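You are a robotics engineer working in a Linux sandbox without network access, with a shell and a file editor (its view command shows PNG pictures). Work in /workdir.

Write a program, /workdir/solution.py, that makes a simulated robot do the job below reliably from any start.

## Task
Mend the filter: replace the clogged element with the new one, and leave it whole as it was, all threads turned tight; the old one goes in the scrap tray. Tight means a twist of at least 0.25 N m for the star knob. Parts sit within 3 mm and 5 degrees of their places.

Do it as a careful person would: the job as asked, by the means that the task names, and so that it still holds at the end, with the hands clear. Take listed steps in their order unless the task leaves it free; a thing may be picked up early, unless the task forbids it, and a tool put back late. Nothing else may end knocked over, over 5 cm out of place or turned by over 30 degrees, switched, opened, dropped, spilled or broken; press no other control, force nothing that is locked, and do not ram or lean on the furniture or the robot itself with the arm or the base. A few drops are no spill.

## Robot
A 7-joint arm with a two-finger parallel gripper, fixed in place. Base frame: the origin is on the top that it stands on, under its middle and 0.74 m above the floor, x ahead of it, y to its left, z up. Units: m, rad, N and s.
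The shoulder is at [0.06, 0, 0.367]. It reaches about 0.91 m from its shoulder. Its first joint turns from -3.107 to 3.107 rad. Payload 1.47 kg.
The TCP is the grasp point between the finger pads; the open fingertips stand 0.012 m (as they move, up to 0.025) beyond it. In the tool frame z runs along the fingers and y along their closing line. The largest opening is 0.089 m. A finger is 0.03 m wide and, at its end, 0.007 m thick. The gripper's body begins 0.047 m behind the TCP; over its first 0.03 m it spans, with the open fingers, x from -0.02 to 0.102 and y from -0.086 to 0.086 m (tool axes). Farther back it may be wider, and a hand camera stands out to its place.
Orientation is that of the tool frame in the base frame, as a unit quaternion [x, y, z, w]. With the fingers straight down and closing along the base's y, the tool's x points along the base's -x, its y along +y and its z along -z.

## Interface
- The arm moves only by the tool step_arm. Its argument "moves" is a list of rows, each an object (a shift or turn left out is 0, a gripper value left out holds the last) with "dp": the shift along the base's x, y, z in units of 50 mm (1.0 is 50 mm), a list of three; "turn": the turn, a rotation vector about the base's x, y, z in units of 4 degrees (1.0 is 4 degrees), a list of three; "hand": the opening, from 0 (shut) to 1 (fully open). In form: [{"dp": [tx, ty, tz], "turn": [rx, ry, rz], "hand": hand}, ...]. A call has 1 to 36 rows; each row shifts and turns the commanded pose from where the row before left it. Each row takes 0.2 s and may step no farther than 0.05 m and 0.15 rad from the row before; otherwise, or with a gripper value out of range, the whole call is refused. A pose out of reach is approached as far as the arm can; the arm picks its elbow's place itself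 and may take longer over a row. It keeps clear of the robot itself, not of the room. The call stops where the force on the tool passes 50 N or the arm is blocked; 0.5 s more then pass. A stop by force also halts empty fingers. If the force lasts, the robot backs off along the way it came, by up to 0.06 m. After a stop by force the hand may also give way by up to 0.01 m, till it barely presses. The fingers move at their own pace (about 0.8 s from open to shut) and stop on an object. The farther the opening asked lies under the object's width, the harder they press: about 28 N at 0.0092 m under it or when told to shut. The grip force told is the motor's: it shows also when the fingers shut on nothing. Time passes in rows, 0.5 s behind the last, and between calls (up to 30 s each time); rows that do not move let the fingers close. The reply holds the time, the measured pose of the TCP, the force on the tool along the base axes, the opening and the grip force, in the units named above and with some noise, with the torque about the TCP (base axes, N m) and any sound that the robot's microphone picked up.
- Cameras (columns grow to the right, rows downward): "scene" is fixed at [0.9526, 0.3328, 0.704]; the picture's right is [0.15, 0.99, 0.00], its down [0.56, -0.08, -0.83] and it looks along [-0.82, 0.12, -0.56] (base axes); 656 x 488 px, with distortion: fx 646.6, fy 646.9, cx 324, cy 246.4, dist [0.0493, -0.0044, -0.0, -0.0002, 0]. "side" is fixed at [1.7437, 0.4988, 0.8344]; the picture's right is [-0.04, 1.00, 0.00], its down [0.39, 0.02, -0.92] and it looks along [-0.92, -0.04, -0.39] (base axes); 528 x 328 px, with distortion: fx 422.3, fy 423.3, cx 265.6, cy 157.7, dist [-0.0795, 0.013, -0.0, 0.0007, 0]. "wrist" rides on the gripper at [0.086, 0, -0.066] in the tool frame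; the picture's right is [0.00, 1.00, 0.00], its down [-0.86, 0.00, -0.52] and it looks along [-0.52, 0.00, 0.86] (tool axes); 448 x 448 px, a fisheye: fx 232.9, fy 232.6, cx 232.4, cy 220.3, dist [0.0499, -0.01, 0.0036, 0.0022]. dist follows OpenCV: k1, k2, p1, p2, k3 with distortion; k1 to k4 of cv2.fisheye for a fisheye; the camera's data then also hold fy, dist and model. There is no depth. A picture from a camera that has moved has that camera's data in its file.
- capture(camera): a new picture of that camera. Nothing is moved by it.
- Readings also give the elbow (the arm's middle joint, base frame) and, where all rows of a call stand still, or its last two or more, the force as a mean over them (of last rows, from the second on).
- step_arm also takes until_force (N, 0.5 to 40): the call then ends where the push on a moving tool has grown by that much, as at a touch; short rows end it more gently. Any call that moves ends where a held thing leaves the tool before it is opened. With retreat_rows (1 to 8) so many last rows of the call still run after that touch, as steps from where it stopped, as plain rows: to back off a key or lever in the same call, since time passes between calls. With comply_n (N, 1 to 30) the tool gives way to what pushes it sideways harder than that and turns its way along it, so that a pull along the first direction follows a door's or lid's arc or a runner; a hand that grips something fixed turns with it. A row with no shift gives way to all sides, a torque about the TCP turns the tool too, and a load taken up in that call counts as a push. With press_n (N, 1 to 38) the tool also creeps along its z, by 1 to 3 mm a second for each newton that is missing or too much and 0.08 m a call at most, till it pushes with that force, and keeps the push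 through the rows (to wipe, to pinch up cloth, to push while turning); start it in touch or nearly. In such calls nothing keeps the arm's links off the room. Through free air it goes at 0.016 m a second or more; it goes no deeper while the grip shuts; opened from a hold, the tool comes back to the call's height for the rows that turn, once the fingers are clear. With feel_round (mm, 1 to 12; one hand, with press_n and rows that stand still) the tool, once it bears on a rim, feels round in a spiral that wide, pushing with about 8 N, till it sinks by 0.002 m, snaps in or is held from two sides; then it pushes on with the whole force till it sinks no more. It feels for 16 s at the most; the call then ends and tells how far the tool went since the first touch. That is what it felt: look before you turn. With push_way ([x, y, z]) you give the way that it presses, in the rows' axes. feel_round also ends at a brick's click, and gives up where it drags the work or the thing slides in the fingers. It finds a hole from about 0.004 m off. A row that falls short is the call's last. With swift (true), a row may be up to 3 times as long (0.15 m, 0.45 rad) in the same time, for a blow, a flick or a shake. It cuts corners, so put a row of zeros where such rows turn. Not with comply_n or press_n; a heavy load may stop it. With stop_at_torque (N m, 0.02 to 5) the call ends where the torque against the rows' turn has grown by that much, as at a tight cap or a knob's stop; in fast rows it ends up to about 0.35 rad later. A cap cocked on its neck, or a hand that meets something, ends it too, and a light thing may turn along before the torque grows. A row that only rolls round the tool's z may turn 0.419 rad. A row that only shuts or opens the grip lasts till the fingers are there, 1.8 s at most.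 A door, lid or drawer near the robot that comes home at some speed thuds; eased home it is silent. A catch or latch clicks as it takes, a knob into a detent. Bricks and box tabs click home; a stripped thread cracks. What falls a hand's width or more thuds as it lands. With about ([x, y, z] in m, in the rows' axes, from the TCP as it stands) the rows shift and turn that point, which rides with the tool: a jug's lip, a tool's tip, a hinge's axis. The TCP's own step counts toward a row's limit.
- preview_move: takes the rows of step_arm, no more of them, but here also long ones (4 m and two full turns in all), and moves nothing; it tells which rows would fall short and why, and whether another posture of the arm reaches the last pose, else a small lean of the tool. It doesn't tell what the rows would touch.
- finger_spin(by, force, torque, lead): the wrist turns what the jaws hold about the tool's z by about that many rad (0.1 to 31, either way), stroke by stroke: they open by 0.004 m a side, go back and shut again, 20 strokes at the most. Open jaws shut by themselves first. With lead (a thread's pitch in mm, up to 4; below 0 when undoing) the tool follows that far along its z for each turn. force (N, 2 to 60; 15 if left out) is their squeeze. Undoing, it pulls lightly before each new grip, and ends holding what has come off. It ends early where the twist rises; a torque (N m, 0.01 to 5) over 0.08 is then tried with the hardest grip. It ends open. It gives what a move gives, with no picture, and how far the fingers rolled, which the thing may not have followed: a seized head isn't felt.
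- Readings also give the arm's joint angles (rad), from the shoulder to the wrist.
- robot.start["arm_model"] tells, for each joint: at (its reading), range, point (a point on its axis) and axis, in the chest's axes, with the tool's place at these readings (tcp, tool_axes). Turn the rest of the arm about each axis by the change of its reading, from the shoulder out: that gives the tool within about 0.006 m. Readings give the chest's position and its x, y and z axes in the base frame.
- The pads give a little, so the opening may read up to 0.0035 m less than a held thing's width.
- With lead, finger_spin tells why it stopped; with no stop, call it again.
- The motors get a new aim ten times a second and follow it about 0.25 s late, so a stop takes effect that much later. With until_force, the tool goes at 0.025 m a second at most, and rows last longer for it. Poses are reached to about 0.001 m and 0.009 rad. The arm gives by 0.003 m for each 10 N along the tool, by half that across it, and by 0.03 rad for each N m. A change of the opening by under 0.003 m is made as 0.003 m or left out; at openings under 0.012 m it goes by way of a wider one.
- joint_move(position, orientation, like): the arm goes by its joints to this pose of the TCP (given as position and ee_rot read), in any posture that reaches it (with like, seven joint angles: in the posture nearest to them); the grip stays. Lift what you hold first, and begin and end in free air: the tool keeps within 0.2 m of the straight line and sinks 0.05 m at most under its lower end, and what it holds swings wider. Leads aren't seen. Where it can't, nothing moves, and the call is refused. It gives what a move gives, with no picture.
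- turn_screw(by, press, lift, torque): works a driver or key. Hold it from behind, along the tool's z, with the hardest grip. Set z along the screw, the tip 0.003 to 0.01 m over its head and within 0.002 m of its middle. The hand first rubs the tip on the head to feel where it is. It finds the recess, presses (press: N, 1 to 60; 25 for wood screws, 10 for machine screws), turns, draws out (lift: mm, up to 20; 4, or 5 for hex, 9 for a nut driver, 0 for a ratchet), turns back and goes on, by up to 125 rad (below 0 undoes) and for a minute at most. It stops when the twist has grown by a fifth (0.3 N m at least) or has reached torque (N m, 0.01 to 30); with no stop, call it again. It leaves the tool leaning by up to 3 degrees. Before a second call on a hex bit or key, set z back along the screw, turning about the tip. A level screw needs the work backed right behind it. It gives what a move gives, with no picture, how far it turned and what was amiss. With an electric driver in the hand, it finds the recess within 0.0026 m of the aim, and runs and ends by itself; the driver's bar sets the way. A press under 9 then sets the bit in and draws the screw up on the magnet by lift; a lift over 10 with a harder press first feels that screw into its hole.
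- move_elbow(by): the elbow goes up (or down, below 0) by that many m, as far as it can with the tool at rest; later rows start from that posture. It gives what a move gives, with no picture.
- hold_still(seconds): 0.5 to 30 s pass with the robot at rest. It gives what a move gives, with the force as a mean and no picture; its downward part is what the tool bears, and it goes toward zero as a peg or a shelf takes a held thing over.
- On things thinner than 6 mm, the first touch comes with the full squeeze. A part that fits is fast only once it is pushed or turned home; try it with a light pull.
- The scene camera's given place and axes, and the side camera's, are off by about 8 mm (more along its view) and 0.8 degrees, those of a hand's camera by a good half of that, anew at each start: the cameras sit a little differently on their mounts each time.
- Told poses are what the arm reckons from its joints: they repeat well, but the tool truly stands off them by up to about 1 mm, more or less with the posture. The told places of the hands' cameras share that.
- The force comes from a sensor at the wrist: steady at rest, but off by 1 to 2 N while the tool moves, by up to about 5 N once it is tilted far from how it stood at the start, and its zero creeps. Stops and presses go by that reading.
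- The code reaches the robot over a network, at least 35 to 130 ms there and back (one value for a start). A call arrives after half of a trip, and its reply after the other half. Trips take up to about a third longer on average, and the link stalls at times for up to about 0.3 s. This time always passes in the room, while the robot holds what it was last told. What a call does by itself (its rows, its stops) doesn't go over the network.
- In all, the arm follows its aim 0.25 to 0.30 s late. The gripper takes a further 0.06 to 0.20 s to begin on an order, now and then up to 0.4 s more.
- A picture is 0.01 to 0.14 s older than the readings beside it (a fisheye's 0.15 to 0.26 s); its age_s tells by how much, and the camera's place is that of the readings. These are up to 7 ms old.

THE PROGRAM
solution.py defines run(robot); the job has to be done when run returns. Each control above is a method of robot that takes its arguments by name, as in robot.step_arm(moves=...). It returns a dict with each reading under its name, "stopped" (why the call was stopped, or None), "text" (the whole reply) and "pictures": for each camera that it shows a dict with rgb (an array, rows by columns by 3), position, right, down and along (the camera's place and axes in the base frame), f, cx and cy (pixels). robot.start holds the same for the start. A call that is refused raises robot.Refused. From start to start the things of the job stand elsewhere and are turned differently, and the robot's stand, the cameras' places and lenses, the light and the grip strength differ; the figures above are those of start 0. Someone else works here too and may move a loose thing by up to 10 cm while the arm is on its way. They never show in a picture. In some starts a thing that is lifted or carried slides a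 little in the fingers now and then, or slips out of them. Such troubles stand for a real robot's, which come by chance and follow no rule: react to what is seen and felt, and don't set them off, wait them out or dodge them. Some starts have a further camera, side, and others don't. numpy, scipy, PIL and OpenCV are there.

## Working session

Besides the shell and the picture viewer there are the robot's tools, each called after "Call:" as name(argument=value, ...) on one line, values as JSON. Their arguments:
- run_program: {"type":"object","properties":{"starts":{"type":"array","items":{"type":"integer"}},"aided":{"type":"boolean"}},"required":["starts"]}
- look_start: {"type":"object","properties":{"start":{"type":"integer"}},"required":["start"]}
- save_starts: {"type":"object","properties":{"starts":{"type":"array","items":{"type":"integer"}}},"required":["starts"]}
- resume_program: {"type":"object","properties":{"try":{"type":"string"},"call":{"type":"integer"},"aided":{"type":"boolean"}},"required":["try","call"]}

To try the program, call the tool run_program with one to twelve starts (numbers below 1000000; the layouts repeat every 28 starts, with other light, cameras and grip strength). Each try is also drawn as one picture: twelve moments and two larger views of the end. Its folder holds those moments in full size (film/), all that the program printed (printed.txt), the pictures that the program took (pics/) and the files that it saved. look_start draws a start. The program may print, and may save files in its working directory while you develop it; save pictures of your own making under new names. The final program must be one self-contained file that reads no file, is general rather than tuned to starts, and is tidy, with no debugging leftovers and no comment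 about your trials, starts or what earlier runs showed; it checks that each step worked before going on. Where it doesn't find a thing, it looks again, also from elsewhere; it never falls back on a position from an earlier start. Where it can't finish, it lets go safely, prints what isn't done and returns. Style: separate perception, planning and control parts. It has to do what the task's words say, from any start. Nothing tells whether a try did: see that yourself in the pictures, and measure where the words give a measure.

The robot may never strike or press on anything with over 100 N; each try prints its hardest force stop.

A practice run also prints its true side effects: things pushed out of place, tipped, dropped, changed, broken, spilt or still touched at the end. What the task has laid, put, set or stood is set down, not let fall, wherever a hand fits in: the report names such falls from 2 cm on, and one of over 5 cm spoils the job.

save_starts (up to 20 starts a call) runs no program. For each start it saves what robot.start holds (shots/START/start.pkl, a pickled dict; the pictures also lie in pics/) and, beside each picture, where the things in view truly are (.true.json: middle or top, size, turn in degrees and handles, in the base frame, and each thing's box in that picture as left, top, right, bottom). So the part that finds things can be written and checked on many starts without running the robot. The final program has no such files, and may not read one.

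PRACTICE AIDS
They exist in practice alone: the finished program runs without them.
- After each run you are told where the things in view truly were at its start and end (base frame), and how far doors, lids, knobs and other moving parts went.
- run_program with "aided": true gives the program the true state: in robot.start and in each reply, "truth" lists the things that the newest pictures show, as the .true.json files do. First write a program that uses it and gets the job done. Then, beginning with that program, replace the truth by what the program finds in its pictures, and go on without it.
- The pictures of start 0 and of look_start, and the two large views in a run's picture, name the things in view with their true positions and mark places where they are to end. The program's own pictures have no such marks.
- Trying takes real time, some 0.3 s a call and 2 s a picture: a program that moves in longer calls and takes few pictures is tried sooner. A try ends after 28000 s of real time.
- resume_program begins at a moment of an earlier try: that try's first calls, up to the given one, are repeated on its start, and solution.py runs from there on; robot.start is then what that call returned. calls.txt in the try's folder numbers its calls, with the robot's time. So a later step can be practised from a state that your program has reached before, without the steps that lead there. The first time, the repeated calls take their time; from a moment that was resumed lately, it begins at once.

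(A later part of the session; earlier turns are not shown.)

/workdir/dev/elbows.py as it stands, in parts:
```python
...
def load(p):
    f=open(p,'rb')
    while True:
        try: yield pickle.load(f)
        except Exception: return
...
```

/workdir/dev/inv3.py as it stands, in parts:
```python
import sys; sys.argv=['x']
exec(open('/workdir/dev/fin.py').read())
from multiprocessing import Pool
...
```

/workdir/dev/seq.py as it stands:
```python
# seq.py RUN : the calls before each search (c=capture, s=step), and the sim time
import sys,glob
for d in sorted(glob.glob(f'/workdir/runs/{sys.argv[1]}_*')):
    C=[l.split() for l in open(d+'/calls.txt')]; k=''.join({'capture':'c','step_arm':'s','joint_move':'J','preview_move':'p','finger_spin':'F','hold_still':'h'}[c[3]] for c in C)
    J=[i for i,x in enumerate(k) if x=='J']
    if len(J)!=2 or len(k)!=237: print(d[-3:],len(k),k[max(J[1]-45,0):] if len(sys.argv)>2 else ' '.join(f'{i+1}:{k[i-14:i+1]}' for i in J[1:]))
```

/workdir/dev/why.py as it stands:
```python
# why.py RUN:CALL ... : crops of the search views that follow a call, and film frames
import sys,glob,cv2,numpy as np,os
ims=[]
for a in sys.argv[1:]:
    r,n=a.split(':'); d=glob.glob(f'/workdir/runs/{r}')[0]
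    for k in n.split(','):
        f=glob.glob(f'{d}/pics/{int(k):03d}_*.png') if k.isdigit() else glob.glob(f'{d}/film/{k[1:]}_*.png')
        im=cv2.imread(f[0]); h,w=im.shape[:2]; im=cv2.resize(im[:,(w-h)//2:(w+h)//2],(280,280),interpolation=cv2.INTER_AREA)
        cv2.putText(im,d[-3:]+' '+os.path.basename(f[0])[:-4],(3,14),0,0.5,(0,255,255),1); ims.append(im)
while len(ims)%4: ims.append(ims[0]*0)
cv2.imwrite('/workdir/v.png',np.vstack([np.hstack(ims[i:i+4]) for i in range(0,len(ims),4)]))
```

View /workdir/v.png

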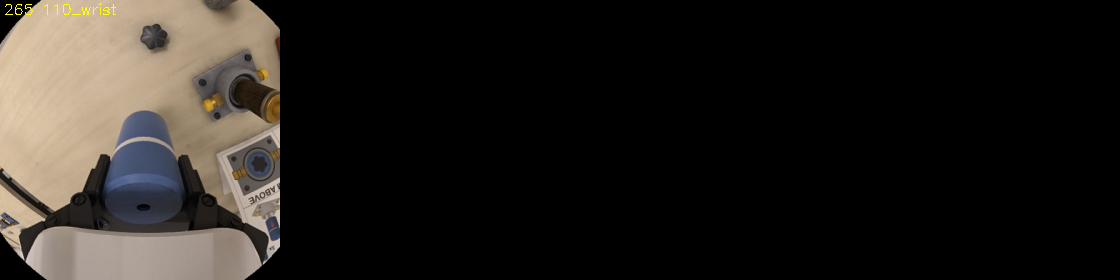

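Call:
run_program(starts=[272,273,274,275,276,277,278,279,280,281,282,283])

```text
start 272: the program ran to its end; ended at 484 s after 246 calls; force stops 0; side effects: none; picture: runs/058_start272/film.png
truly, at the start (base frame, m): new element middle [0.59, -0.125, 0.04], turned -141.0 degrees; filter bowl middle [0.481, -0.156, 0.092], turned -45.0 degrees; star knob middle [0.481, -0.156, 0.156], turned -45.0 degrees; scrap tray top [0.339, 0.014, 0.004], turned -45.0 degrees
truly, at the end (base frame, m): new element middle [0.48, -0.156, 0.08], turned -149.0 degrees; filter bowl middle [0.48, -0.156, 0.092], turned -45.0 degrees; star knob middle [0.481, -0.156, 0.156], turned 169.0 degrees; clogged element middle [0.342, 0.01, 0.044], turned 14.0 degrees; scrap tray top [0.339, 0.014, 0.004], turned -45.0 degrees; coolant filter leaflet middle [0.702, 0.002, 0.133], turned -38.0 degrees; scrap tray middle [0.339, 0.014, 0.018], turned -45.0 degrees
The star knob bears a twist of 0.71 N m.
The filter is mended.

start 273: the program ran to its end; ended at 467 s after 235 calls; force stops 0; side effects: none; picture: runs/058_start273/film.png
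truly, at the start (base frame, m): new element middle [0.71, 0.211, 0.04], turned 139.0 degrees; filter bowl middle [0.55, 0.23, 0.092], turned 0.0 degrees; star knob middle [0.55, 0.23, 0.156], turned 0.0 degrees; scrap tray top [0.33, 0.25, 0.004], turned 0.0 degrees; scrap tray middle [0.33, 0.25, 0.018], turned 0.0 degrees
truly, at the end (base frame, m): new element middle [0.551, 0.23, 0.08], turned 146.0 degrees; filter bowl middle [0.55, 0.23, 0.092], turned -15.0 degrees; star knob middle [0.55, 0.23, 0.156], turned -23.0 degrees; clogged element middle [0.332, 0.252, 0.044], turned 48.0 degrees; scrap tray top [0.33, 0.25, 0.004], turned 0.0 degrees; scrap tray middle [0.33, 0.25, 0.018], turned 0.0 degrees; coolant filter leaflet middle [0.429, 0.554, 0.133], turned -16.0 degrees
The star knob bears a twist of 0.48 N m.
The filter is mended.

start 274: the program ran to its end; ended at 467 s after 233 calls; force stops 0; side effects: none; picture: runs/058_start274/film.png
truly, at the start (base frame, m): new element middle [0.327, 0.272, 0.04], turned 56.0 degrees; filter bowl middle [0.23, 0.55, 0.092], turned -90.0 degrees; star knob middle [0.23, 0.55, 0.156], turned -90.0 degrees; scrap tray top [0.25, 0.77, 0.004], turned -90.0 degrees
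truly, at the end (base frame, m): new element middle [0.23, 0.551, 0.08], turned 84.0 degrees; filter bowl middle [0.229, 0.55, 0.092], turned -96.0 degrees; star knob middle [0.23, 0.55, 0.156], turned -125.0 degrees; clogged element middle [0.237, 0.737, 0.044], turned -87.0 degrees; scrap tray top [0.25, 0.77, 0.004], turned -90.0 degrees; scrap tray middle [0.25, 0.77, 0.018], turned -90.0 degrees; coolant filter leaflet middle [0.576, 0.588, 0.133], turned -101.0 degrees
The star knob bears a twist of 0.59 N m.
The filter is mended.

start 275: the program ran to its end; ended at 473 s after 233 calls; force stops 0; side effects: none; picture: runs/058_start275/film.png
truly, at the start (base frame, m): new element middle [0.418, 0.616, 0.04], turned -47.0 degrees; filter bowl middle [0.226, 0.552, 0.092], turned 45.0 degrees; star knob middle [0.226, 0.552, 0.156], turned 45.0 degrees; scrap tray top [0.056, 0.41, 0.004], turned 45.0 degrees
truly, at the end (base frame, m): new element middle [0.227, 0.552, 0.08], turned -33.0 degrees; filter bowl middle [0.227, 0.552, 0.092], turned 45.0 degrees; star knob middle [0.226, 0.552, 0.156], turned 25.0 degrees; clogged element middle [0.058, 0.413, 0.044], turned 92.0 degrees; scrap tray top [0.056, 0.41, 0.004], turned 45.0 degrees; coolant filter leaflet middle [-0.048, 0.667, 0.133], turned 29.0 degrees; scrap tray middle [0.056, 0.41, 0.018], turned 45.0 degrees
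The star knob bears a twist of 0.47 N m.
The filter is mended.

start 276: the program ran to its end; ended at 550 s after 271 calls; force stops 0; side effects: none; picture: runs/058_start276/film.png
truly, at the start (base frame, m): new element middle [0.736, -0.413, 0.04], turned -78.0 degrees; filter bowl middle [0.552, -0.226, 0.092], turned -45.0 degrees; star knob middle [0.552, -0.226, 0.156], turned -45.0 degrees; scrap tray top [0.41, -0.057, 0.004], turned -45.0 degrees; scrap tray middle [0.41, -0.057, 0.018], turned -45.0 degrees
truly, at the end (base frame, m): new element middle [0.552, -0.226, 0.08], turned -71.0 degrees; filter bowl middle [0.551, -0.227, 0.092], turned -79.0 degrees; star knob middle [0.552, -0.226, 0.156], turned -74.0 degrees; clogged element middle [0.412, -0.058, 0.044], turned -24.0 degrees; scrap tray top [0.41, -0.057, 0.004], turned -45.0 degrees; scrap tray middle [0.41, -0.057, 0.018], turned -45.0 degrees; coolant filter leaflet middle [0.847, -0.104, 0.133], turned -34.0 degrees
The star knob bears a twist of 0.56 N m.
The filter is mended.

start 277: the program ran to its end; ended at 450 s after 233 calls; force stops 0; side effects: none; picture: runs/058_start277/film.png
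truly, at the start (base frame, m): new element middle [0.605, -0.34, 0.04], turned 179.0 degrees; filter bowl middle [0.481, -0.226, 0.092], turned -45.0 degrees; star knob middle [0.481, -0.226, 0.156], turned -45.0 degrees; scrap tray top [0.339, -0.057, 0.004], turned -45.0 degrees; coolant filter leaflet middle [0.61, 0.09, 0.133], turned -53.0 degrees; scrap tray middle [0.339, -0.057, 0.018], turned -45.0 degrees
truly, at the end (base frame, m): new element middle [0.481, -0.226, 0.08], turned -177.0 degrees; filter bowl middle [0.482, -0.227, 0.092], turned -45.0 degrees; star knob middle [0.481, -0.226, 0.156], turned -76.0 degrees; clogged element middle [0.343, -0.057, 0.044], turned -28.0 degrees; scrap tray top [0.339, -0.057, 0.004], turned -45.0 degrees; scrap tray middle [0.339, -0.057, 0.018], turned -45.0 degrees; coolant filter leaflet middle [0.61, 0.09, 0.133], turned -53.0 degrees
The star knob bears a twist of 0.66 N m.
The filter is mended.

start 278: the program ran to its end; ended at 483 s after 233 calls; force stops 0; side effects: none; picture: runs/058_start278/film.png
truly, at the start (base frame, m): new element middle [0.512, 0.325, 0.04], turned 55.0 degrees; filter bowl middle [0.438, 0.41, 0.092], turned 45.0 degrees; star knob middle [0.438, 0.41, 0.156], turned 45.0 degrees; scrap tray top [0.269, 0.269, 0.004], turned 45.0 degrees; scrap tray middle [0.269, 0.269, 0.018], turned 45.0 degrees
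truly, at the end (base frame, m): new element middle [0.439, 0.41, 0.08], turned 66.0 degrees; filter bowl middle [0.439, 0.411, 0.092], turned 44.0 degrees; star knob middle [0.438, 0.41, 0.156], turned 145.0 degrees; clogged element middle [0.27, 0.272, 0.044], turned 50.0 degrees; scrap tray top [0.269, 0.269, 0.004], turned 45.0 degrees; scrap tray middle [0.269, 0.269, 0.018], turned 45.0 degrees; coolant filter leaflet middle [0.091, 0.6, 0.133], turned 47.0 degrees
The star knob bears a twist of 0.45 N m.
The filter is mended.

start 279: the program ran to its end; ended at 475 s after 233 calls; force stops 0; side effects: none; picture: runs/058_start279/film.png
truly, at the start (base frame, m): new element middle [0.491, 0.534, 0.04], turned -86.0 degrees; filter bowl middle [0.368, 0.481, 0.092], turned 45.0 degrees; star knob middle [0.368, 0.481, 0.156], turned 45.0 degrees; scrap tray top [0.198, 0.339, 0.004], turned 45.0 degrees; scrap tray middle [0.198, 0.339, 0.018], turned 45.0 degrees; coolant filter leaflet middle [0.193, 0.712, 0.133], turned 60.0 degrees
truly, at the end (base frame, m): new element middle [0.368, 0.481, 0.08], turned -79.0 degrees; filter bowl middle [0.368, 0.481, 0.092], turned 46.0 degrees; star knob middle [0.368, 0.481, 0.156], turned 6.0 degrees; clogged element middle [0.201, 0.343, 0.044], turned 55.0 degrees; scrap tray top [0.198, 0.339, 0.004], turned 45.0 degrees; coolant filter leaflet middle [0.193, 0.712, 0.133], turned 60.0 degrees; scrap tray middle [0.198, 0.339, 0.018], turned 45.0 degrees
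The star knob bears a twist of 0.47 N m.
The filter is mended.

start 280: the program ran to its end; ended at 467 s after 233 calls; force stops 0; side effects: none; picture: runs/058_start280/film.png
truly, at the start (base frame, m): new element middle [0.394, 0.638, 0.04], turned 67.0 degrees; filter bowl middle [0.297, 0.552, 0.092], turned 45.0 degrees; star knob middle [0.297, 0.552, 0.156], turned 45.0 degrees; scrap tray top [0.127, 0.41, 0.004], turned 45.0 degrees; scrap tray middle [0.127, 0.41, 0.018], turned 45.0 degrees
truly, at the end (base frame, m): new element middle [0.297, 0.551, 0.08], turned 71.0 degrees; filter bowl middle [0.297, 0.552, 0.092], turned 45.0 degrees; star knob middle [0.297, 0.552, 0.156], turned 18.0 degrees; clogged element middle [0.128, 0.416, 0.044], turned 59.0 degrees; scrap tray top [0.127, 0.41, 0.004], turned 45.0 degrees; scrap tray middle [0.127, 0.41, 0.018], turned 45.0 degrees; coolant filter leaflet middle [0.015, 0.674, 0.133], turned 27.0 degrees
The star knob bears a twist of 0.52 N m.
The filter is mended.

start 281: the program ran to its end; ended at 451 s after 233 calls; force stops 0; side effects: none; picture: runs/058_start281/film.png
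truly, at the start (base frame, m): new element middle [0.178, -0.686, 0.04], turned -46.0 degrees; filter bowl middle [0.23, -0.55, 0.092], turned -90.0 degrees; star knob middle [0.23, -0.55, 0.156], turned -90.0 degrees; scrap tray top [0.25, -0.33, 0.004], turned -90.0 degrees; scrap tray middle [0.25, -0.33, 0.018], turned -90.0 degrees; coolant filter leaflet middle [0.603, -0.427, 0.133], turned -97.0 degrees
truly, at the end (base frame, m): new element middle [0.23, -0.55, 0.08], turned -39.0 degrees; filter bowl middle [0.23, -0.549, 0.092], turned -90.0 degrees; star knob middle [0.23, -0.55, 0.156], turned -123.0 degrees; clogged element middle [0.252, -0.333, 0.044], turned -76.0 degrees; scrap tray top [0.25, -0.33, 0.004], turned -90.0 degrees; scrap tray middle [0.25, -0.33, 0.018], turned -90.0 degrees; coolant filter leaflet middle [0.603, -0.427, 0.133], turned -97.0 degrees
The star knob bears a twist of 0.45 N m.
The filter is mended.

start 282: the program ran to its end; ended at 503 s after 255 calls; force stops 0; side effects: none; picture: runs/058_start282/film.png
truly, at the start (base frame, m): new element middle [0.311, -0.602, 0.04], turned 130.0 degrees; filter bowl middle [0.18, -0.6, 0.092], turned -90.0 degrees; star knob middle [0.18, -0.6, 0.156], turned -90.0 degrees; scrap tray top [0.2, -0.38, 0.004], turned -90.0 degrees
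truly, at the end (base frame, m): new element middle [0.18, -0.601, 0.08], turned 118.0 degrees; filter bowl middle [0.18, -0.601, 0.092], turned -90.0 degrees; star knob middle [0.18, -0.6, 0.156], turned 112.0 degrees; clogged element middle [0.2, -0.384, 0.044], turned -81.0 degrees; scrap tray top [0.2, -0.38, 0.004], turned -90.0 degrees; scrap tray middle [0.2, -0.38, 0.018], turned -90.0 degrees; coolant filter leaflet middle [0.538, -0.469, 0.133], turned -79.0 degrees
The star knob bears a twist of 0.51 N m.
The filter is mended.

start 283: the program ran to its end; ended at 464 s after 233 calls; force stops 0; side effects: none; picture: runs/058_start283/film.png
truly, at the start (base frame, m): new element middle [0.642, -0.103, 0.04], turned -79.0 degrees; filter bowl middle [0.6, 0.08, 0.092], turned 0.0 degrees; star knob middle [0.6, 0.08, 0.156], turned 0.0 degrees; scrap tray top [0.38, 0.1, 0.004], turned 0.0 degrees; coolant filter leaflet middle [0.468, 0.404, 0.133], turned 21.0 degrees
truly, at the end (base frame, m): new element middle [0.6, 0.08, 0.08], turned -61.0 degrees; filter bowl middle [0.6, 0.08, 0.092], turned -1.0 degrees; star knob middle [0.6, 0.08, 0.156], turned -40.0 degrees; clogged element middle [0.384, 0.1, 0.044], turned 8.0 degrees; scrap tray top [0.38, 0.1, 0.004], turned 0.0 degrees; scrap tray middle [0.38, 0.1, 0.018], turned 0.0 degrees; coolant filter leaflet middle [0.468, 0.404, 0.133], turned 21.0 degrees
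The star knob bears a twist of 0.52 N m.
The filter is mended.
```

```bash
cd /workdir; python3 dev/seq.py 058; python3 dev/why.py 057_start265:141,143,145,147; cp v.png v2.png; python3 - <<'E'
import glob,cv2,numpy as np,os
ims=[]
for d in sorted(glob.glob('/workdir/runs/058_*')):
    im=cv2.resize(cv2.imread(sorted(glob.glob(d+'/film/*'))[-1])[:,52:588],(375,280),interpolation=cv2.INTER_AREA); cv2.putText(im,d[-3:],(3,16),0,0.55,(0,0,255),2); ims.append(im)
cv2.imwrite('/workdir/v.png',np.vstack([np.hstack(ims[i:i+4]) for i in range(0,12,4)]))
E
for s in 272 276 282; do echo $s; ls runs/058_start$s/pics | grep png | cut -c1-3 | tr '\n' ' '; echo; done; python3 dev/seq.py 058 all | grep -E "^(272|276|282)"
```

```text
272 246 119:ssssssspscssssJ
273 235 114:sssssspscsssssJ
274 233 114:sssssspscsssssJ
275 233 114:sssssspscsssssJ
276 271 114:sssssspscsssssJ 164:sssssssssscscsJ 184:cscscscsssssssJ
277 233 114:sssssspscsssssJ
278 233 114:sssssspscsssssJ
279 233 114:sssssspscsssssJ
280 233 114:sssssspscsssssJ
281 233 114:sssssspscsssssJ
282 255 120:sssssspscsssssJ 151:sssssssssscscsJ
283 233 114:sssssspscsssssJ
272
000 000 000 001 004 007 009 011 014 016 018 021 102 116 129 143 151 153 155 157 160 162 179 181 197 199 216 218 
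276
000 000 000 001 005 007 010 012 014 017 019 021 094 108 121 135 144 146 148 150 153 155 172 174 193 195 200 202 204 206 209 211 222 224 226 228 230 232 251 253 
282
000 000 000 001 004 007 009 011 014 016 018 021 102 116 129 143 152 154 156 158 161 163 180 182 186 188 190 193 195 197 214 216 234 237 
272 246 ssssspscsssssssspscsssssssspscsssssssspscssssJscscscscscscsssssssssssssscscsssssssssssssscscsssssssssssssscscssssssssssssssssssssssssssssssssssssssssssssssssssssssFsssssssss
276 271 sssspscsssssssspscsssssssspscsssssssspscsssssJscscscscscscsssssssssssssscscsssssssssssssssscscsJscscscscscscsssssssJscscscscscscsssssssssssssssscscssssssssssssssssssssssssssssssssssssssssssssssFsssssssss
282 255 sssspscsssssssspscsssssssspscsssssssspscsssssJscscscscscscsssssssssssssscscsJscscscscscscsssssssssssssscscsssssssssssssssscscssssssssssssssssssssssssssssssssssssssssssssssFsssssssss
```

View /workdir/v2.png

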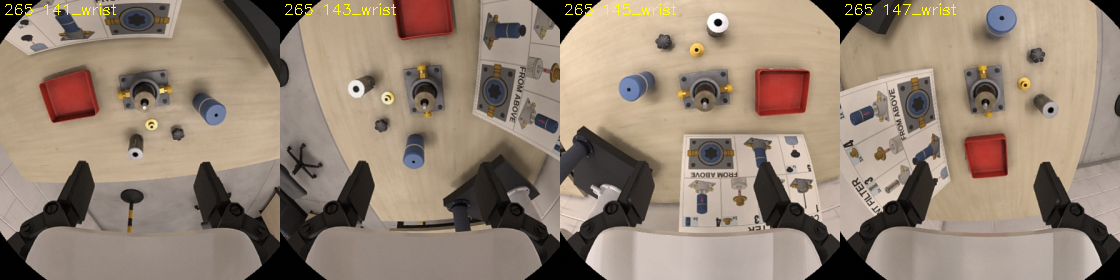

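View /workdir/v.png

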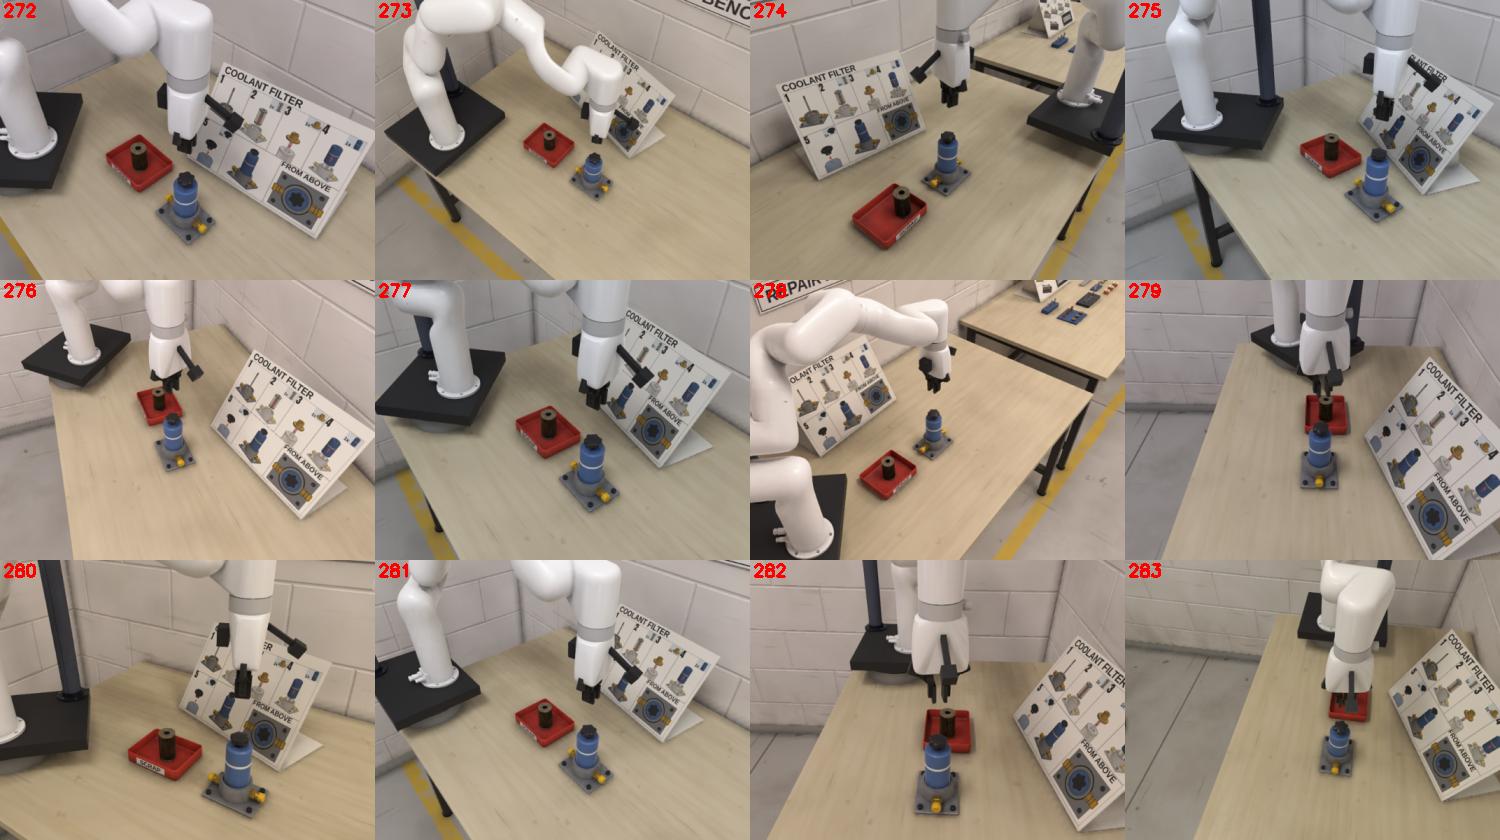

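```bash
cd /workdir && python3 dev/why.py 058_start276:193,195,202,209,211,222,224,230 058_start282:180,182,188,195
```

```text
(no output)
```

View /workdir/v.png

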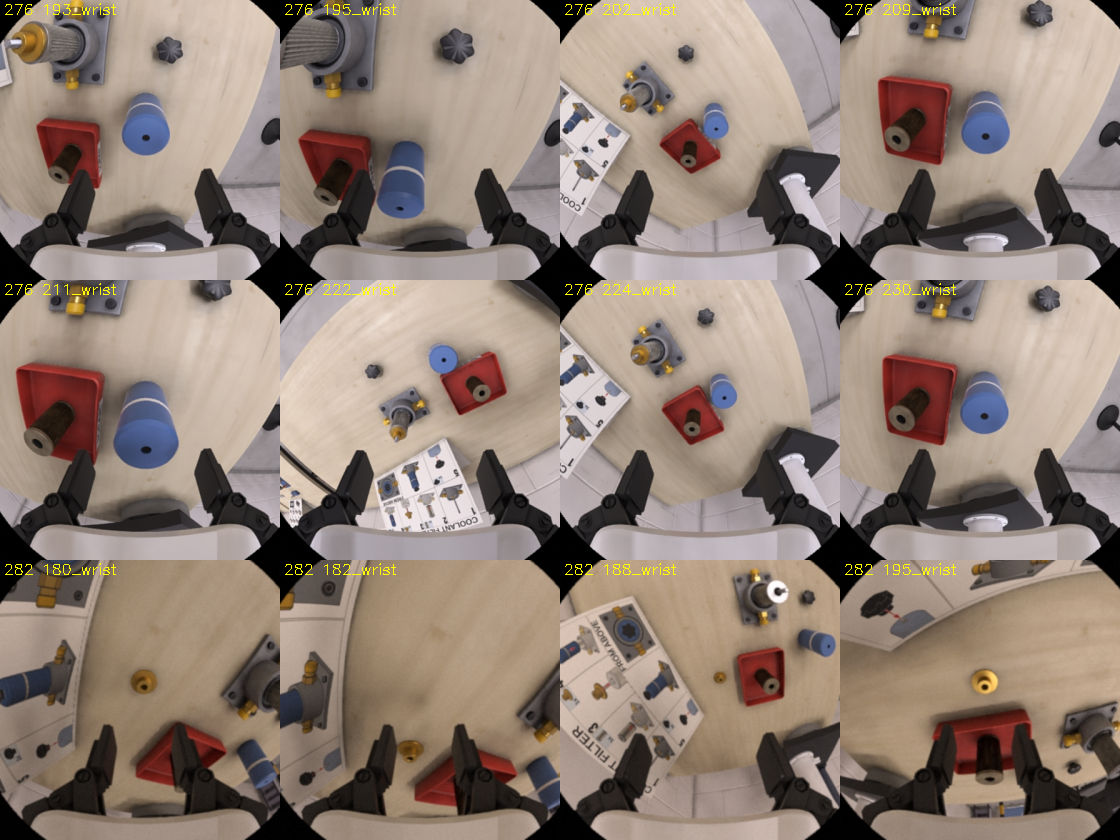

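Call:
run_program(starts=[284,285,286,287,288,289,290,291,292,293,294,295])

```text
start 284: the program ran to its end; ended at 518 s after 267 calls; force stops 0; side effects: none; picture: runs/059_start284/film.png
truly, at the start (base frame, m): new element middle [0.31, -0.637, 0.04], turned -56.0 degrees; filter bowl middle [0.23, -0.6, 0.092], turned -90.0 degrees; star knob middle [0.23, -0.6, 0.156], turned -90.0 degrees; scrap tray top [0.25, -0.38, 0.004], turned -90.0 degrees
truly, at the end (base frame, m): new element middle [0.23, -0.6, 0.08], turned -77.0 degrees; filter bowl middle [0.23, -0.6, 0.092], turned -146.0 degrees; star knob middle [0.23, -0.6, 0.156], turned 117.0 degrees; clogged element middle [0.249, -0.381, 0.044], turned -79.0 degrees; scrap tray top [0.25, -0.38, 0.004], turned -90.0 degrees; coolant filter leaflet middle [0.471, -0.7, 0.133], turned -95.0 degrees; scrap tray middle [0.25, -0.38, 0.018], turned -90.0 degrees
The star knob bears a twist of 0.53 N m.
The filter is mended.

start 285: the program ran to its end; ended at 497 s after 247 calls; force stops 0; side effects: none; picture: runs/059_start285/film.png
truly, at the start (base frame, m): new element middle [0.591, -0.337, 0.04], turned 165.0 degrees; filter bowl middle [0.445, -0.262, 0.092], turned -45.0 degrees; star knob middle [0.445, -0.262, 0.156], turned -45.0 degrees; scrap tray top [0.304, -0.092, 0.004], turned -45.0 degrees; scrap tray middle [0.304, -0.092, 0.018], turned -45.0 degrees
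truly, at the end (base frame, m): new element middle [0.446, -0.262, 0.08], turned 163.0 degrees; filter bowl middle [0.445, -0.262, 0.092], turned -46.0 degrees; star knob middle [0.445, -0.262, 0.156], turned -82.0 degrees; clogged element middle [0.311, -0.091, 0.044], turned -31.0 degrees; scrap tray top [0.304, -0.092, 0.004], turned -45.0 degrees; scrap tray middle [0.304, -0.092, 0.018], turned -45.0 degrees; coolant filter leaflet middle [0.607, 0.014, 0.133], turned -41.0 degrees
The star knob bears a twist of 0.60 N m.
The filter is mended.

start 286: the program ran to its end; ended at 471 s after 233 calls; force stops 0; side effects: none; picture: runs/059_start286/film.png
truly, at the start (base frame, m): new element middle [0.192, 0.39, 0.04], turned 25.0 degrees; filter bowl middle [0.226, 0.481, 0.092], turned 45.0 degrees; star knob middle [0.226, 0.481, 0.156], turned 45.0 degrees; scrap tray top [0.057, 0.339, 0.004], turned 45.0 degrees; scrap tray middle [0.057, 0.339, 0.018], turned 45.0 degrees
truly, at the end (base frame, m): new element middle [0.226, 0.481, 0.08], turned -5.0 degrees; filter bowl middle [0.226, 0.481, 0.092], turned 45.0 degrees; star knob middle [0.226, 0.481, 0.156], turned 22.0 degrees; clogged element middle [0.058, 0.343, 0.044], turned 95.0 degrees; scrap tray top [0.057, 0.339, 0.004], turned 45.0 degrees; scrap tray middle [0.057, 0.339, 0.018], turned 45.0 degrees; coolant filter leaflet middle [0.003, 0.714, 0.133], turned 39.0 degrees
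The star knob bears a twist of 0.64 N m.
The filter is mended.

start 287: the program ran to its end; ended at 669 s after 315 calls; force stops 0; side effects: none; picture: runs/059_start287/film.png
truly, at the start (base frame, m): new element middle [0.738, -0.303, 0.04], turned 78.0 degrees; filter bowl middle [0.552, -0.297, 0.092], turned -45.0 degrees; star knob middle [0.552, -0.297, 0.156], turned -45.0 degrees; scrap tray top [0.41, -0.127, 0.004], turned -45.0 degrees; scrap tray middle [0.41, -0.127, 0.018], turned -45.0 degrees
truly, at the end (base frame, m): new element middle [0.551, -0.298, 0.08], turned 72.0 degrees; filter bowl middle [0.552, -0.298, 0.092], turned -45.0 degrees; star knob middle [0.552, -0.297, 0.156], turned 69.0 degrees; clogged element middle [0.411, -0.128, 0.044], turned -34.0 degrees; scrap tray top [0.41, -0.127, 0.004], turned -45.0 degrees; coolant filter leaflet middle [0.808, -0.16, 0.133], turned -45.0 degrees; scrap tray middle [0.41, -0.127, 0.018], turned -45.0 degrees
The star knob bears a twist of 0.52 N m.
The filter is mended.

start 288: the program ran to its end; ended at 470 s after 235 calls; force stops 0; side effects: none; picture: runs/059_start288/film.png
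truly, at the start (base frame, m): new element middle [0.604, 0.392, 0.04], turned 20.0 degrees; filter bowl middle [0.438, 0.41, 0.092], turned 45.0 degrees; star knob middle [0.438, 0.41, 0.156], turned 45.0 degrees; scrap tray top [0.269, 0.269, 0.004], turned 45.0 degrees; coolant filter leaflet middle [0.171, 0.511, 0.133], turned 53.0 degrees
truly, at the end (base frame, m): new element middle [0.439, 0.41, 0.08], turned 32.0 degrees; filter bowl middle [0.439, 0.411, 0.092], turned 45.0 degrees; star knob middle [0.438, 0.41, 0.156], turned -31.0 degrees; clogged element middle [0.271, 0.27, 0.044], turned 49.0 degrees; scrap tray top [0.269, 0.269, 0.004], turned 45.0 degrees; coolant filter leaflet middle [0.171, 0.511, 0.133], turned 53.0 degrees; scrap tray middle [0.269, 0.269, 0.018], turned 45.0 degrees
The star knob bears a twist of 0.45 N m.
The filter is mended.

start 289: the program ran to its end; ended at 785 s after 361 calls; force stops 0; side effects: none; picture: runs/059_start289/film.png
truly, at the start (base frame, m): new element middle [0.278, -0.73, 0.04], turned -46.0 degrees; filter bowl middle [0.23, -0.6, 0.092], turned -90.0 degrees; star knob middle [0.23, -0.6, 0.156], turned -90.0 degrees; scrap tray top [0.25, -0.38, 0.004], turned -90.0 degrees; scrap tray middle [0.25, -0.38, 0.018], turned -90.0 degrees
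truly, at the end (base frame, m): new element middle [0.23, -0.6, 0.08], turned -79.0 degrees; filter bowl middle [0.23, -0.601, 0.092], turned 27.0 degrees; star knob middle [0.23, -0.6, 0.156], turned -123.0 degrees; clogged element middle [0.246, -0.379, 0.044], turned -79.0 degrees; scrap tray top [0.25, -0.38, 0.004], turned -90.0 degrees; coolant filter leaflet middle [0.513, -0.667, 0.133], turned -95.0 degrees; scrap tray middle [0.25, -0.38, 0.018], turned -90.0 degrees
The star knob bears a twist of 0.49 N m.
The filter is mended.

start 290: the program ran to its end; ended at 452 s after 233 calls; force stops 0; side effects: none; picture: runs/059_start290/film.png
truly, at the start (base frame, m): new element middle [0.266, 0.686, 0.04], turned -111.0 degrees; filter bowl middle [0.191, 0.516, 0.092], turned 45.0 degrees; star knob middle [0.191, 0.516, 0.156], turned 45.0 degrees; scrap tray top [0.021, 0.375, 0.004], turned 45.0 degrees; scrap tray middle [0.021, 0.375, 0.018], turned 45.0 degrees; coolant filter leaflet middle [0.066, 0.705, 0.133], turned 45.0 degrees
truly, at the end (base frame, m): new element middle [0.191, 0.517, 0.08], turned -108.0 degrees; filter bowl middle [0.191, 0.516, 0.092], turned 45.0 degrees; star knob middle [0.191, 0.516, 0.156], turned -5.0 degrees; clogged element middle [0.022, 0.38, 0.044], turned 95.0 degrees; scrap tray top [0.021, 0.375, 0.004], turned 45.0 degrees; coolant filter leaflet middle [0.066, 0.705, 0.133], turned 45.0 degrees; scrap tray middle [0.021, 0.375, 0.018], turned 45.0 degrees
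The star knob bears a twist of 0.66 N m.
The filter is mended.

start 291: the program ran to its end; ended at 480 s after 239 calls; force stops 0; side effects: none; picture: runs/059_start291/film.png
truly, at the start (base frame, m): new element middle [0.262, 0.316, 0.04], turned 114.0 degrees; filter bowl middle [0.23, 0.45, 0.092], turned -90.0 degrees; star knob middle [0.23, 0.45, 0.156], turned -90.0 degrees; scrap tray top [0.25, 0.67, 0.004], turned -90.0 degrees
truly, at the end (base frame, m): new element middle [0.23, 0.451, 0.08], turned 126.0 degrees; filter bowl middle [0.231, 0.451, 0.092], turned -90.0 degrees; star knob middle [0.23, 0.45, 0.156], turned 111.0 degrees; clogged element middle [0.251, 0.666, 0.044], turned -85.0 degrees; scrap tray top [0.25, 0.67, 0.004], turned -90.0 degrees; coolant filter leaflet middle [0.472, 0.56, 0.133], turned -88.0 degrees; scrap tray middle [0.25, 0.67, 0.018], turned -90.0 degrees
The star knob bears a twist of 0.60 N m.
The filter is mended.

start 292: the program ran to its end; ended at 454 s after 233 calls; force stops 0; side effects: none; picture: runs/059_start292/film.png
truly, at the start (base frame, m): new element middle [0.71, -0.259, 0.04], turned 87.0 degrees; filter bowl middle [0.587, -0.262, 0.092], turned -45.0 degrees; star knob middle [0.587, -0.262, 0.156], turned -45.0 degrees; scrap tray top [0.445, -0.092, 0.004], turned -45.0 degrees; scrap tray middle [0.445, -0.092, 0.018], turned -45.0 degrees
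truly, at the end (base frame, m): new element middle [0.587, -0.261, 0.08], turned 82.0 degrees; filter bowl middle [0.587, -0.262, 0.092], turned -45.0 degrees; star knob middle [0.587, -0.262, 0.156], turned -74.0 degrees; clogged element middle [0.449, -0.097, 0.044], turned -32.0 degrees; scrap tray top [0.445, -0.092, 0.004], turned -45.0 degrees; coolant filter leaflet middle [0.806, -0.108, 0.133], turned -36.0 degrees; scrap tray middle [0.445, -0.092, 0.018], turned -45.0 degrees
The star knob bears a twist of 0.39 N m.
The filter is mended.

start 293: the program ran to its end; ended at 466 s after 233 calls; force stops 0; side effects: none; picture: runs/059_start293/film.png
truly, at the start (base frame, m): new element middle [0.049, 0.653, 0.04], turned -52.0 degrees; filter bowl middle [0.127, 0.509, 0.092], turned -135.0 degrees; star knob middle [0.127, 0.509, 0.156], turned -135.0 degrees; scrap tray top [0.297, 0.65, 0.004], turned -135.0 degrees; coolant filter leaflet middle [0.386, 0.409, 0.133], turned -142.0 degrees
truly, at the end (base frame, m): new element middle [0.128, 0.509, 0.08], turned -60.0 degrees; filter bowl middle [0.127, 0.51, 0.092], turned -135.0 degrees; star knob middle [0.127, 0.509, 0.156], turned -178.0 degrees; clogged element middle [0.295, 0.647, 0.044], turned -148.0 degrees; scrap tray top [0.297, 0.65, 0.004], turned -135.0 degrees; coolant filter leaflet middle [0.386, 0.409, 0.133], turned -142.0 degrees; scrap tray middle [0.297, 0.65, 0.018], turned -135.0 degrees
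The star knob bears a twist of 0.46 N m.
The filter is mended.

start 294: the program ran to its end; ended at 482 s after 237 calls; force stops 0; side effects: none; picture: runs/059_start294/film.png
truly, at the start (base frame, m): new element middle [0.148, 0.671, 0.04], turned -166.0 degrees; filter bowl middle [0.27, 0.55, 0.092], turned 90.0 degrees; star knob middle [0.27, 0.55, 0.156], turned 90.0 degrees; scrap tray top [0.25, 0.33, 0.004], turned 90.0 degrees; scrap tray middle [0.25, 0.33, 0.018], turned 90.0 degrees
truly, at the end (base frame, m): new element middle [0.27, 0.551, 0.08], turned 179.0 degrees; filter bowl middle [0.271, 0.549, 0.092], turned 89.0 degrees; star knob middle [0.27, 0.55, 0.156], turned 110.0 degrees; clogged element middle [0.25, 0.334, 0.044], turned 81.0 degrees; scrap tray top [0.25, 0.33, 0.004], turned 90.0 degrees; scrap tray middle [0.25, 0.33, 0.018], turned 90.0 degrees; coolant filter leaflet middle [-0.095, 0.558, 0.133], turned 95.0 degrees
The star knob bears a twist of 0.71 N m.
The filter is mended.

start 295: the program ran to its end; ended at 775 s after 379 calls; force stops 0; side effects: none; picture: runs/059_start295/film.png
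truly, at the start (base frame, m): new element middle [0.119, -0.455, 0.04], turned -152.0 degrees; filter bowl middle [0.23, -0.6, 0.092], turned -90.0 degrees; star knob middle [0.23, -0.6, 0.156], turned -90.0 degrees; scrap tray top [0.25, -0.38, 0.004], turned -90.0 degrees
truly, at the end (base frame, m): new element middle [0.23, -0.6, 0.08], turned -130.0 degrees; filter bowl middle [0.23, -0.6, 0.092], turned -24.0 degrees; star knob middle [0.23, -0.6, 0.156], turned -153.0 degrees; clogged element middle [0.251, -0.383, 0.044], turned -79.0 degrees; scrap tray top [0.25, -0.38, 0.004], turned -90.0 degrees; scrap tray middle [0.25, -0.38, 0.018], turned -90.0 degrees; coolant filter leaflet middle [0.57, -0.572, 0.133], turned -78.0 degrees
The star knob bears a twist of 0.66 N m.
The filter is mended.
```

```bash
cd /workdir; python3 dev/seq.py 059; python3 - <<'E'
import glob,cv2,numpy as np,os,json
ims=[]
for s in (284,285,287,289,295):
    d=f'/workdir/runs/059_start{s}'; F=sorted(glob.glob(d+'/pics/*_wrist.png'))
    z=[json.load(open(f[:-4]+'.json'))['position'][2] for f in F]
    high=[i for i in range(9,len(F)) if z[i]>0.385 and z[i]<0.405]
    firsts=[i for i in high if sum(j in high for j in range(i,i+4))==4]
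    picks=[];
    for i in firsts:
        if not picks or i>=picks[-1]+4: picks.append(i)
    print(s,[os.path.basename(F[i])[:3] for i in picks])
    for i in picks:
        im=cv2.resize(cv2.imread(F[i+1])[0:340,54:394],(250,250),interpolation=cv2.INTER_AREA); cv2.putText(im,f'{s} '+os.path.basename(F[i+1])[:3],(3,16),0,0.55,(0,0,255),2); ims.append(im)
while len(ims)%6: ims.append(ims[0]*0)
cv2.imwrite('/workdir/v.png',np.vstack([np.hstack(ims[i:i+6]) for i in range(0,len(ims),6)]))
E
```

```text
284 267 95:csssssssspssssJ 116:scpssspscsssssJ 148:sssssspscsssssJ
285 247 114:sssssspscsssssJ 145:sssssssssscscsJ
286 233 114:sssssspscsssssJ
287 315 114:sssssspscsssssJ 185:sssscscsssssssJ 205:cscpsssspsssssJ 226:scpssspscsssssJ 247:scpssspscsssssJ
288 235 114:sssssspscsssssJ
289 361 89:csssssssspssssJ 110:scpssspscsssssJ 142:sssssspscsssssJ 184:sssscscsssssssJ 195:sssJscscscscssJ 216:scpssspscsssssJ 237:scpssspscsssssJ 259:cpssspscssssssJ
290 233 114:sssssspscsssssJ
291 239 120:sssssspscsssssJ
292 233 114:sssssspscsssssJ
293 233 114:sssssspscsssssJ
295 379 119:pscpscpscpssssJ 141:cpsssspscsssssJ 173:sssssspscsssssJ 187:JscscscscscscsJ 258:sssscscsssssssJ 269:sssJscscscscssJ 290:scpssspscsssssJ 311:scpssspscsssssJ
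284 ['122', '147', '183']
285 ['145', '180']
287 ['145', '224', '247', '270', '292']
289 ['116', '141', '177', '224', '236', '259', '282', '305']
295 ['150', '176', '212', '227', '304', '316', '338', '361']
```

View /workdir/v.png

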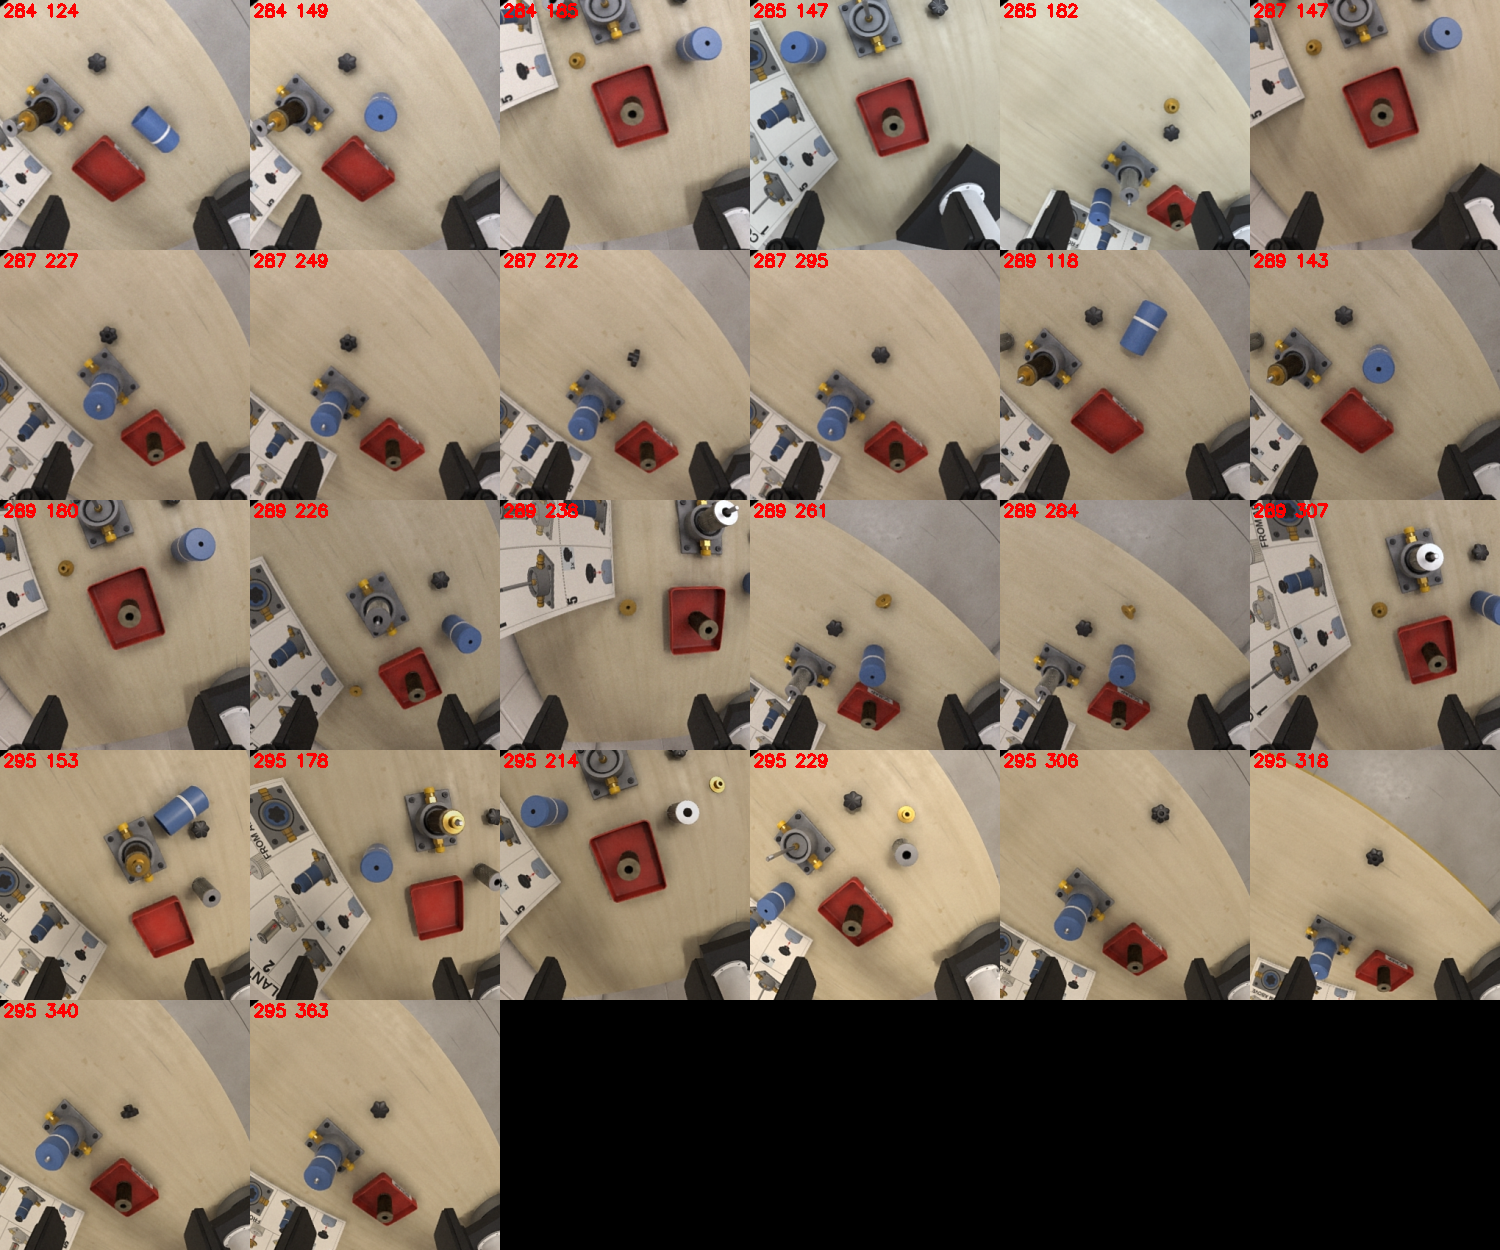

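```bash
cd /workdir && python3 - <<'E'
import glob,cv2,numpy as np,os,sys
sys.argv=['x']
exec(open('/workdir/dev/fin.py').read())
ims=[]
for d in sorted(glob.glob('/workdir/runs/059_*')):
    im=cv2.resize(cv2.imread(sorted(glob.glob(d+'/film/*'))[-1])[:,52:588],(375,280),interpolation=cv2.INTER_AREA); cv2.putText(im,d[-3:],(3,16),0,0.55,(0,0,255),2); ims.append(im)
F=[f for f in sorted(glob.glob('/workdir/runs/059_start289/pics/*_wrist.png')) if int(os.path.basename(f)[:3])>311]
print([os.path.basename(f)[:3] for f in F])
for f in F[:4]:
    im=cv2.resize(cv2.imread(f)[0:335],(375,280),interpolation=cv2.INTER_AREA); cv2.putText(im,'289 '+os.path.basename(f)[:3],(3,16),0,0.55,(0,0,255),2); ims.append(im)
cv2.imwrite('/workdir/v.png',np.vstack([np.hstack(ims[i:i+4]) for i in range(0,16,4)]))
E
md5sum solution.py
```

```text
['312', '314', '316', '332', '334', '350', '352']
7e54c89c7dadcf014fa3dc19c9020a7b  solution.py
```

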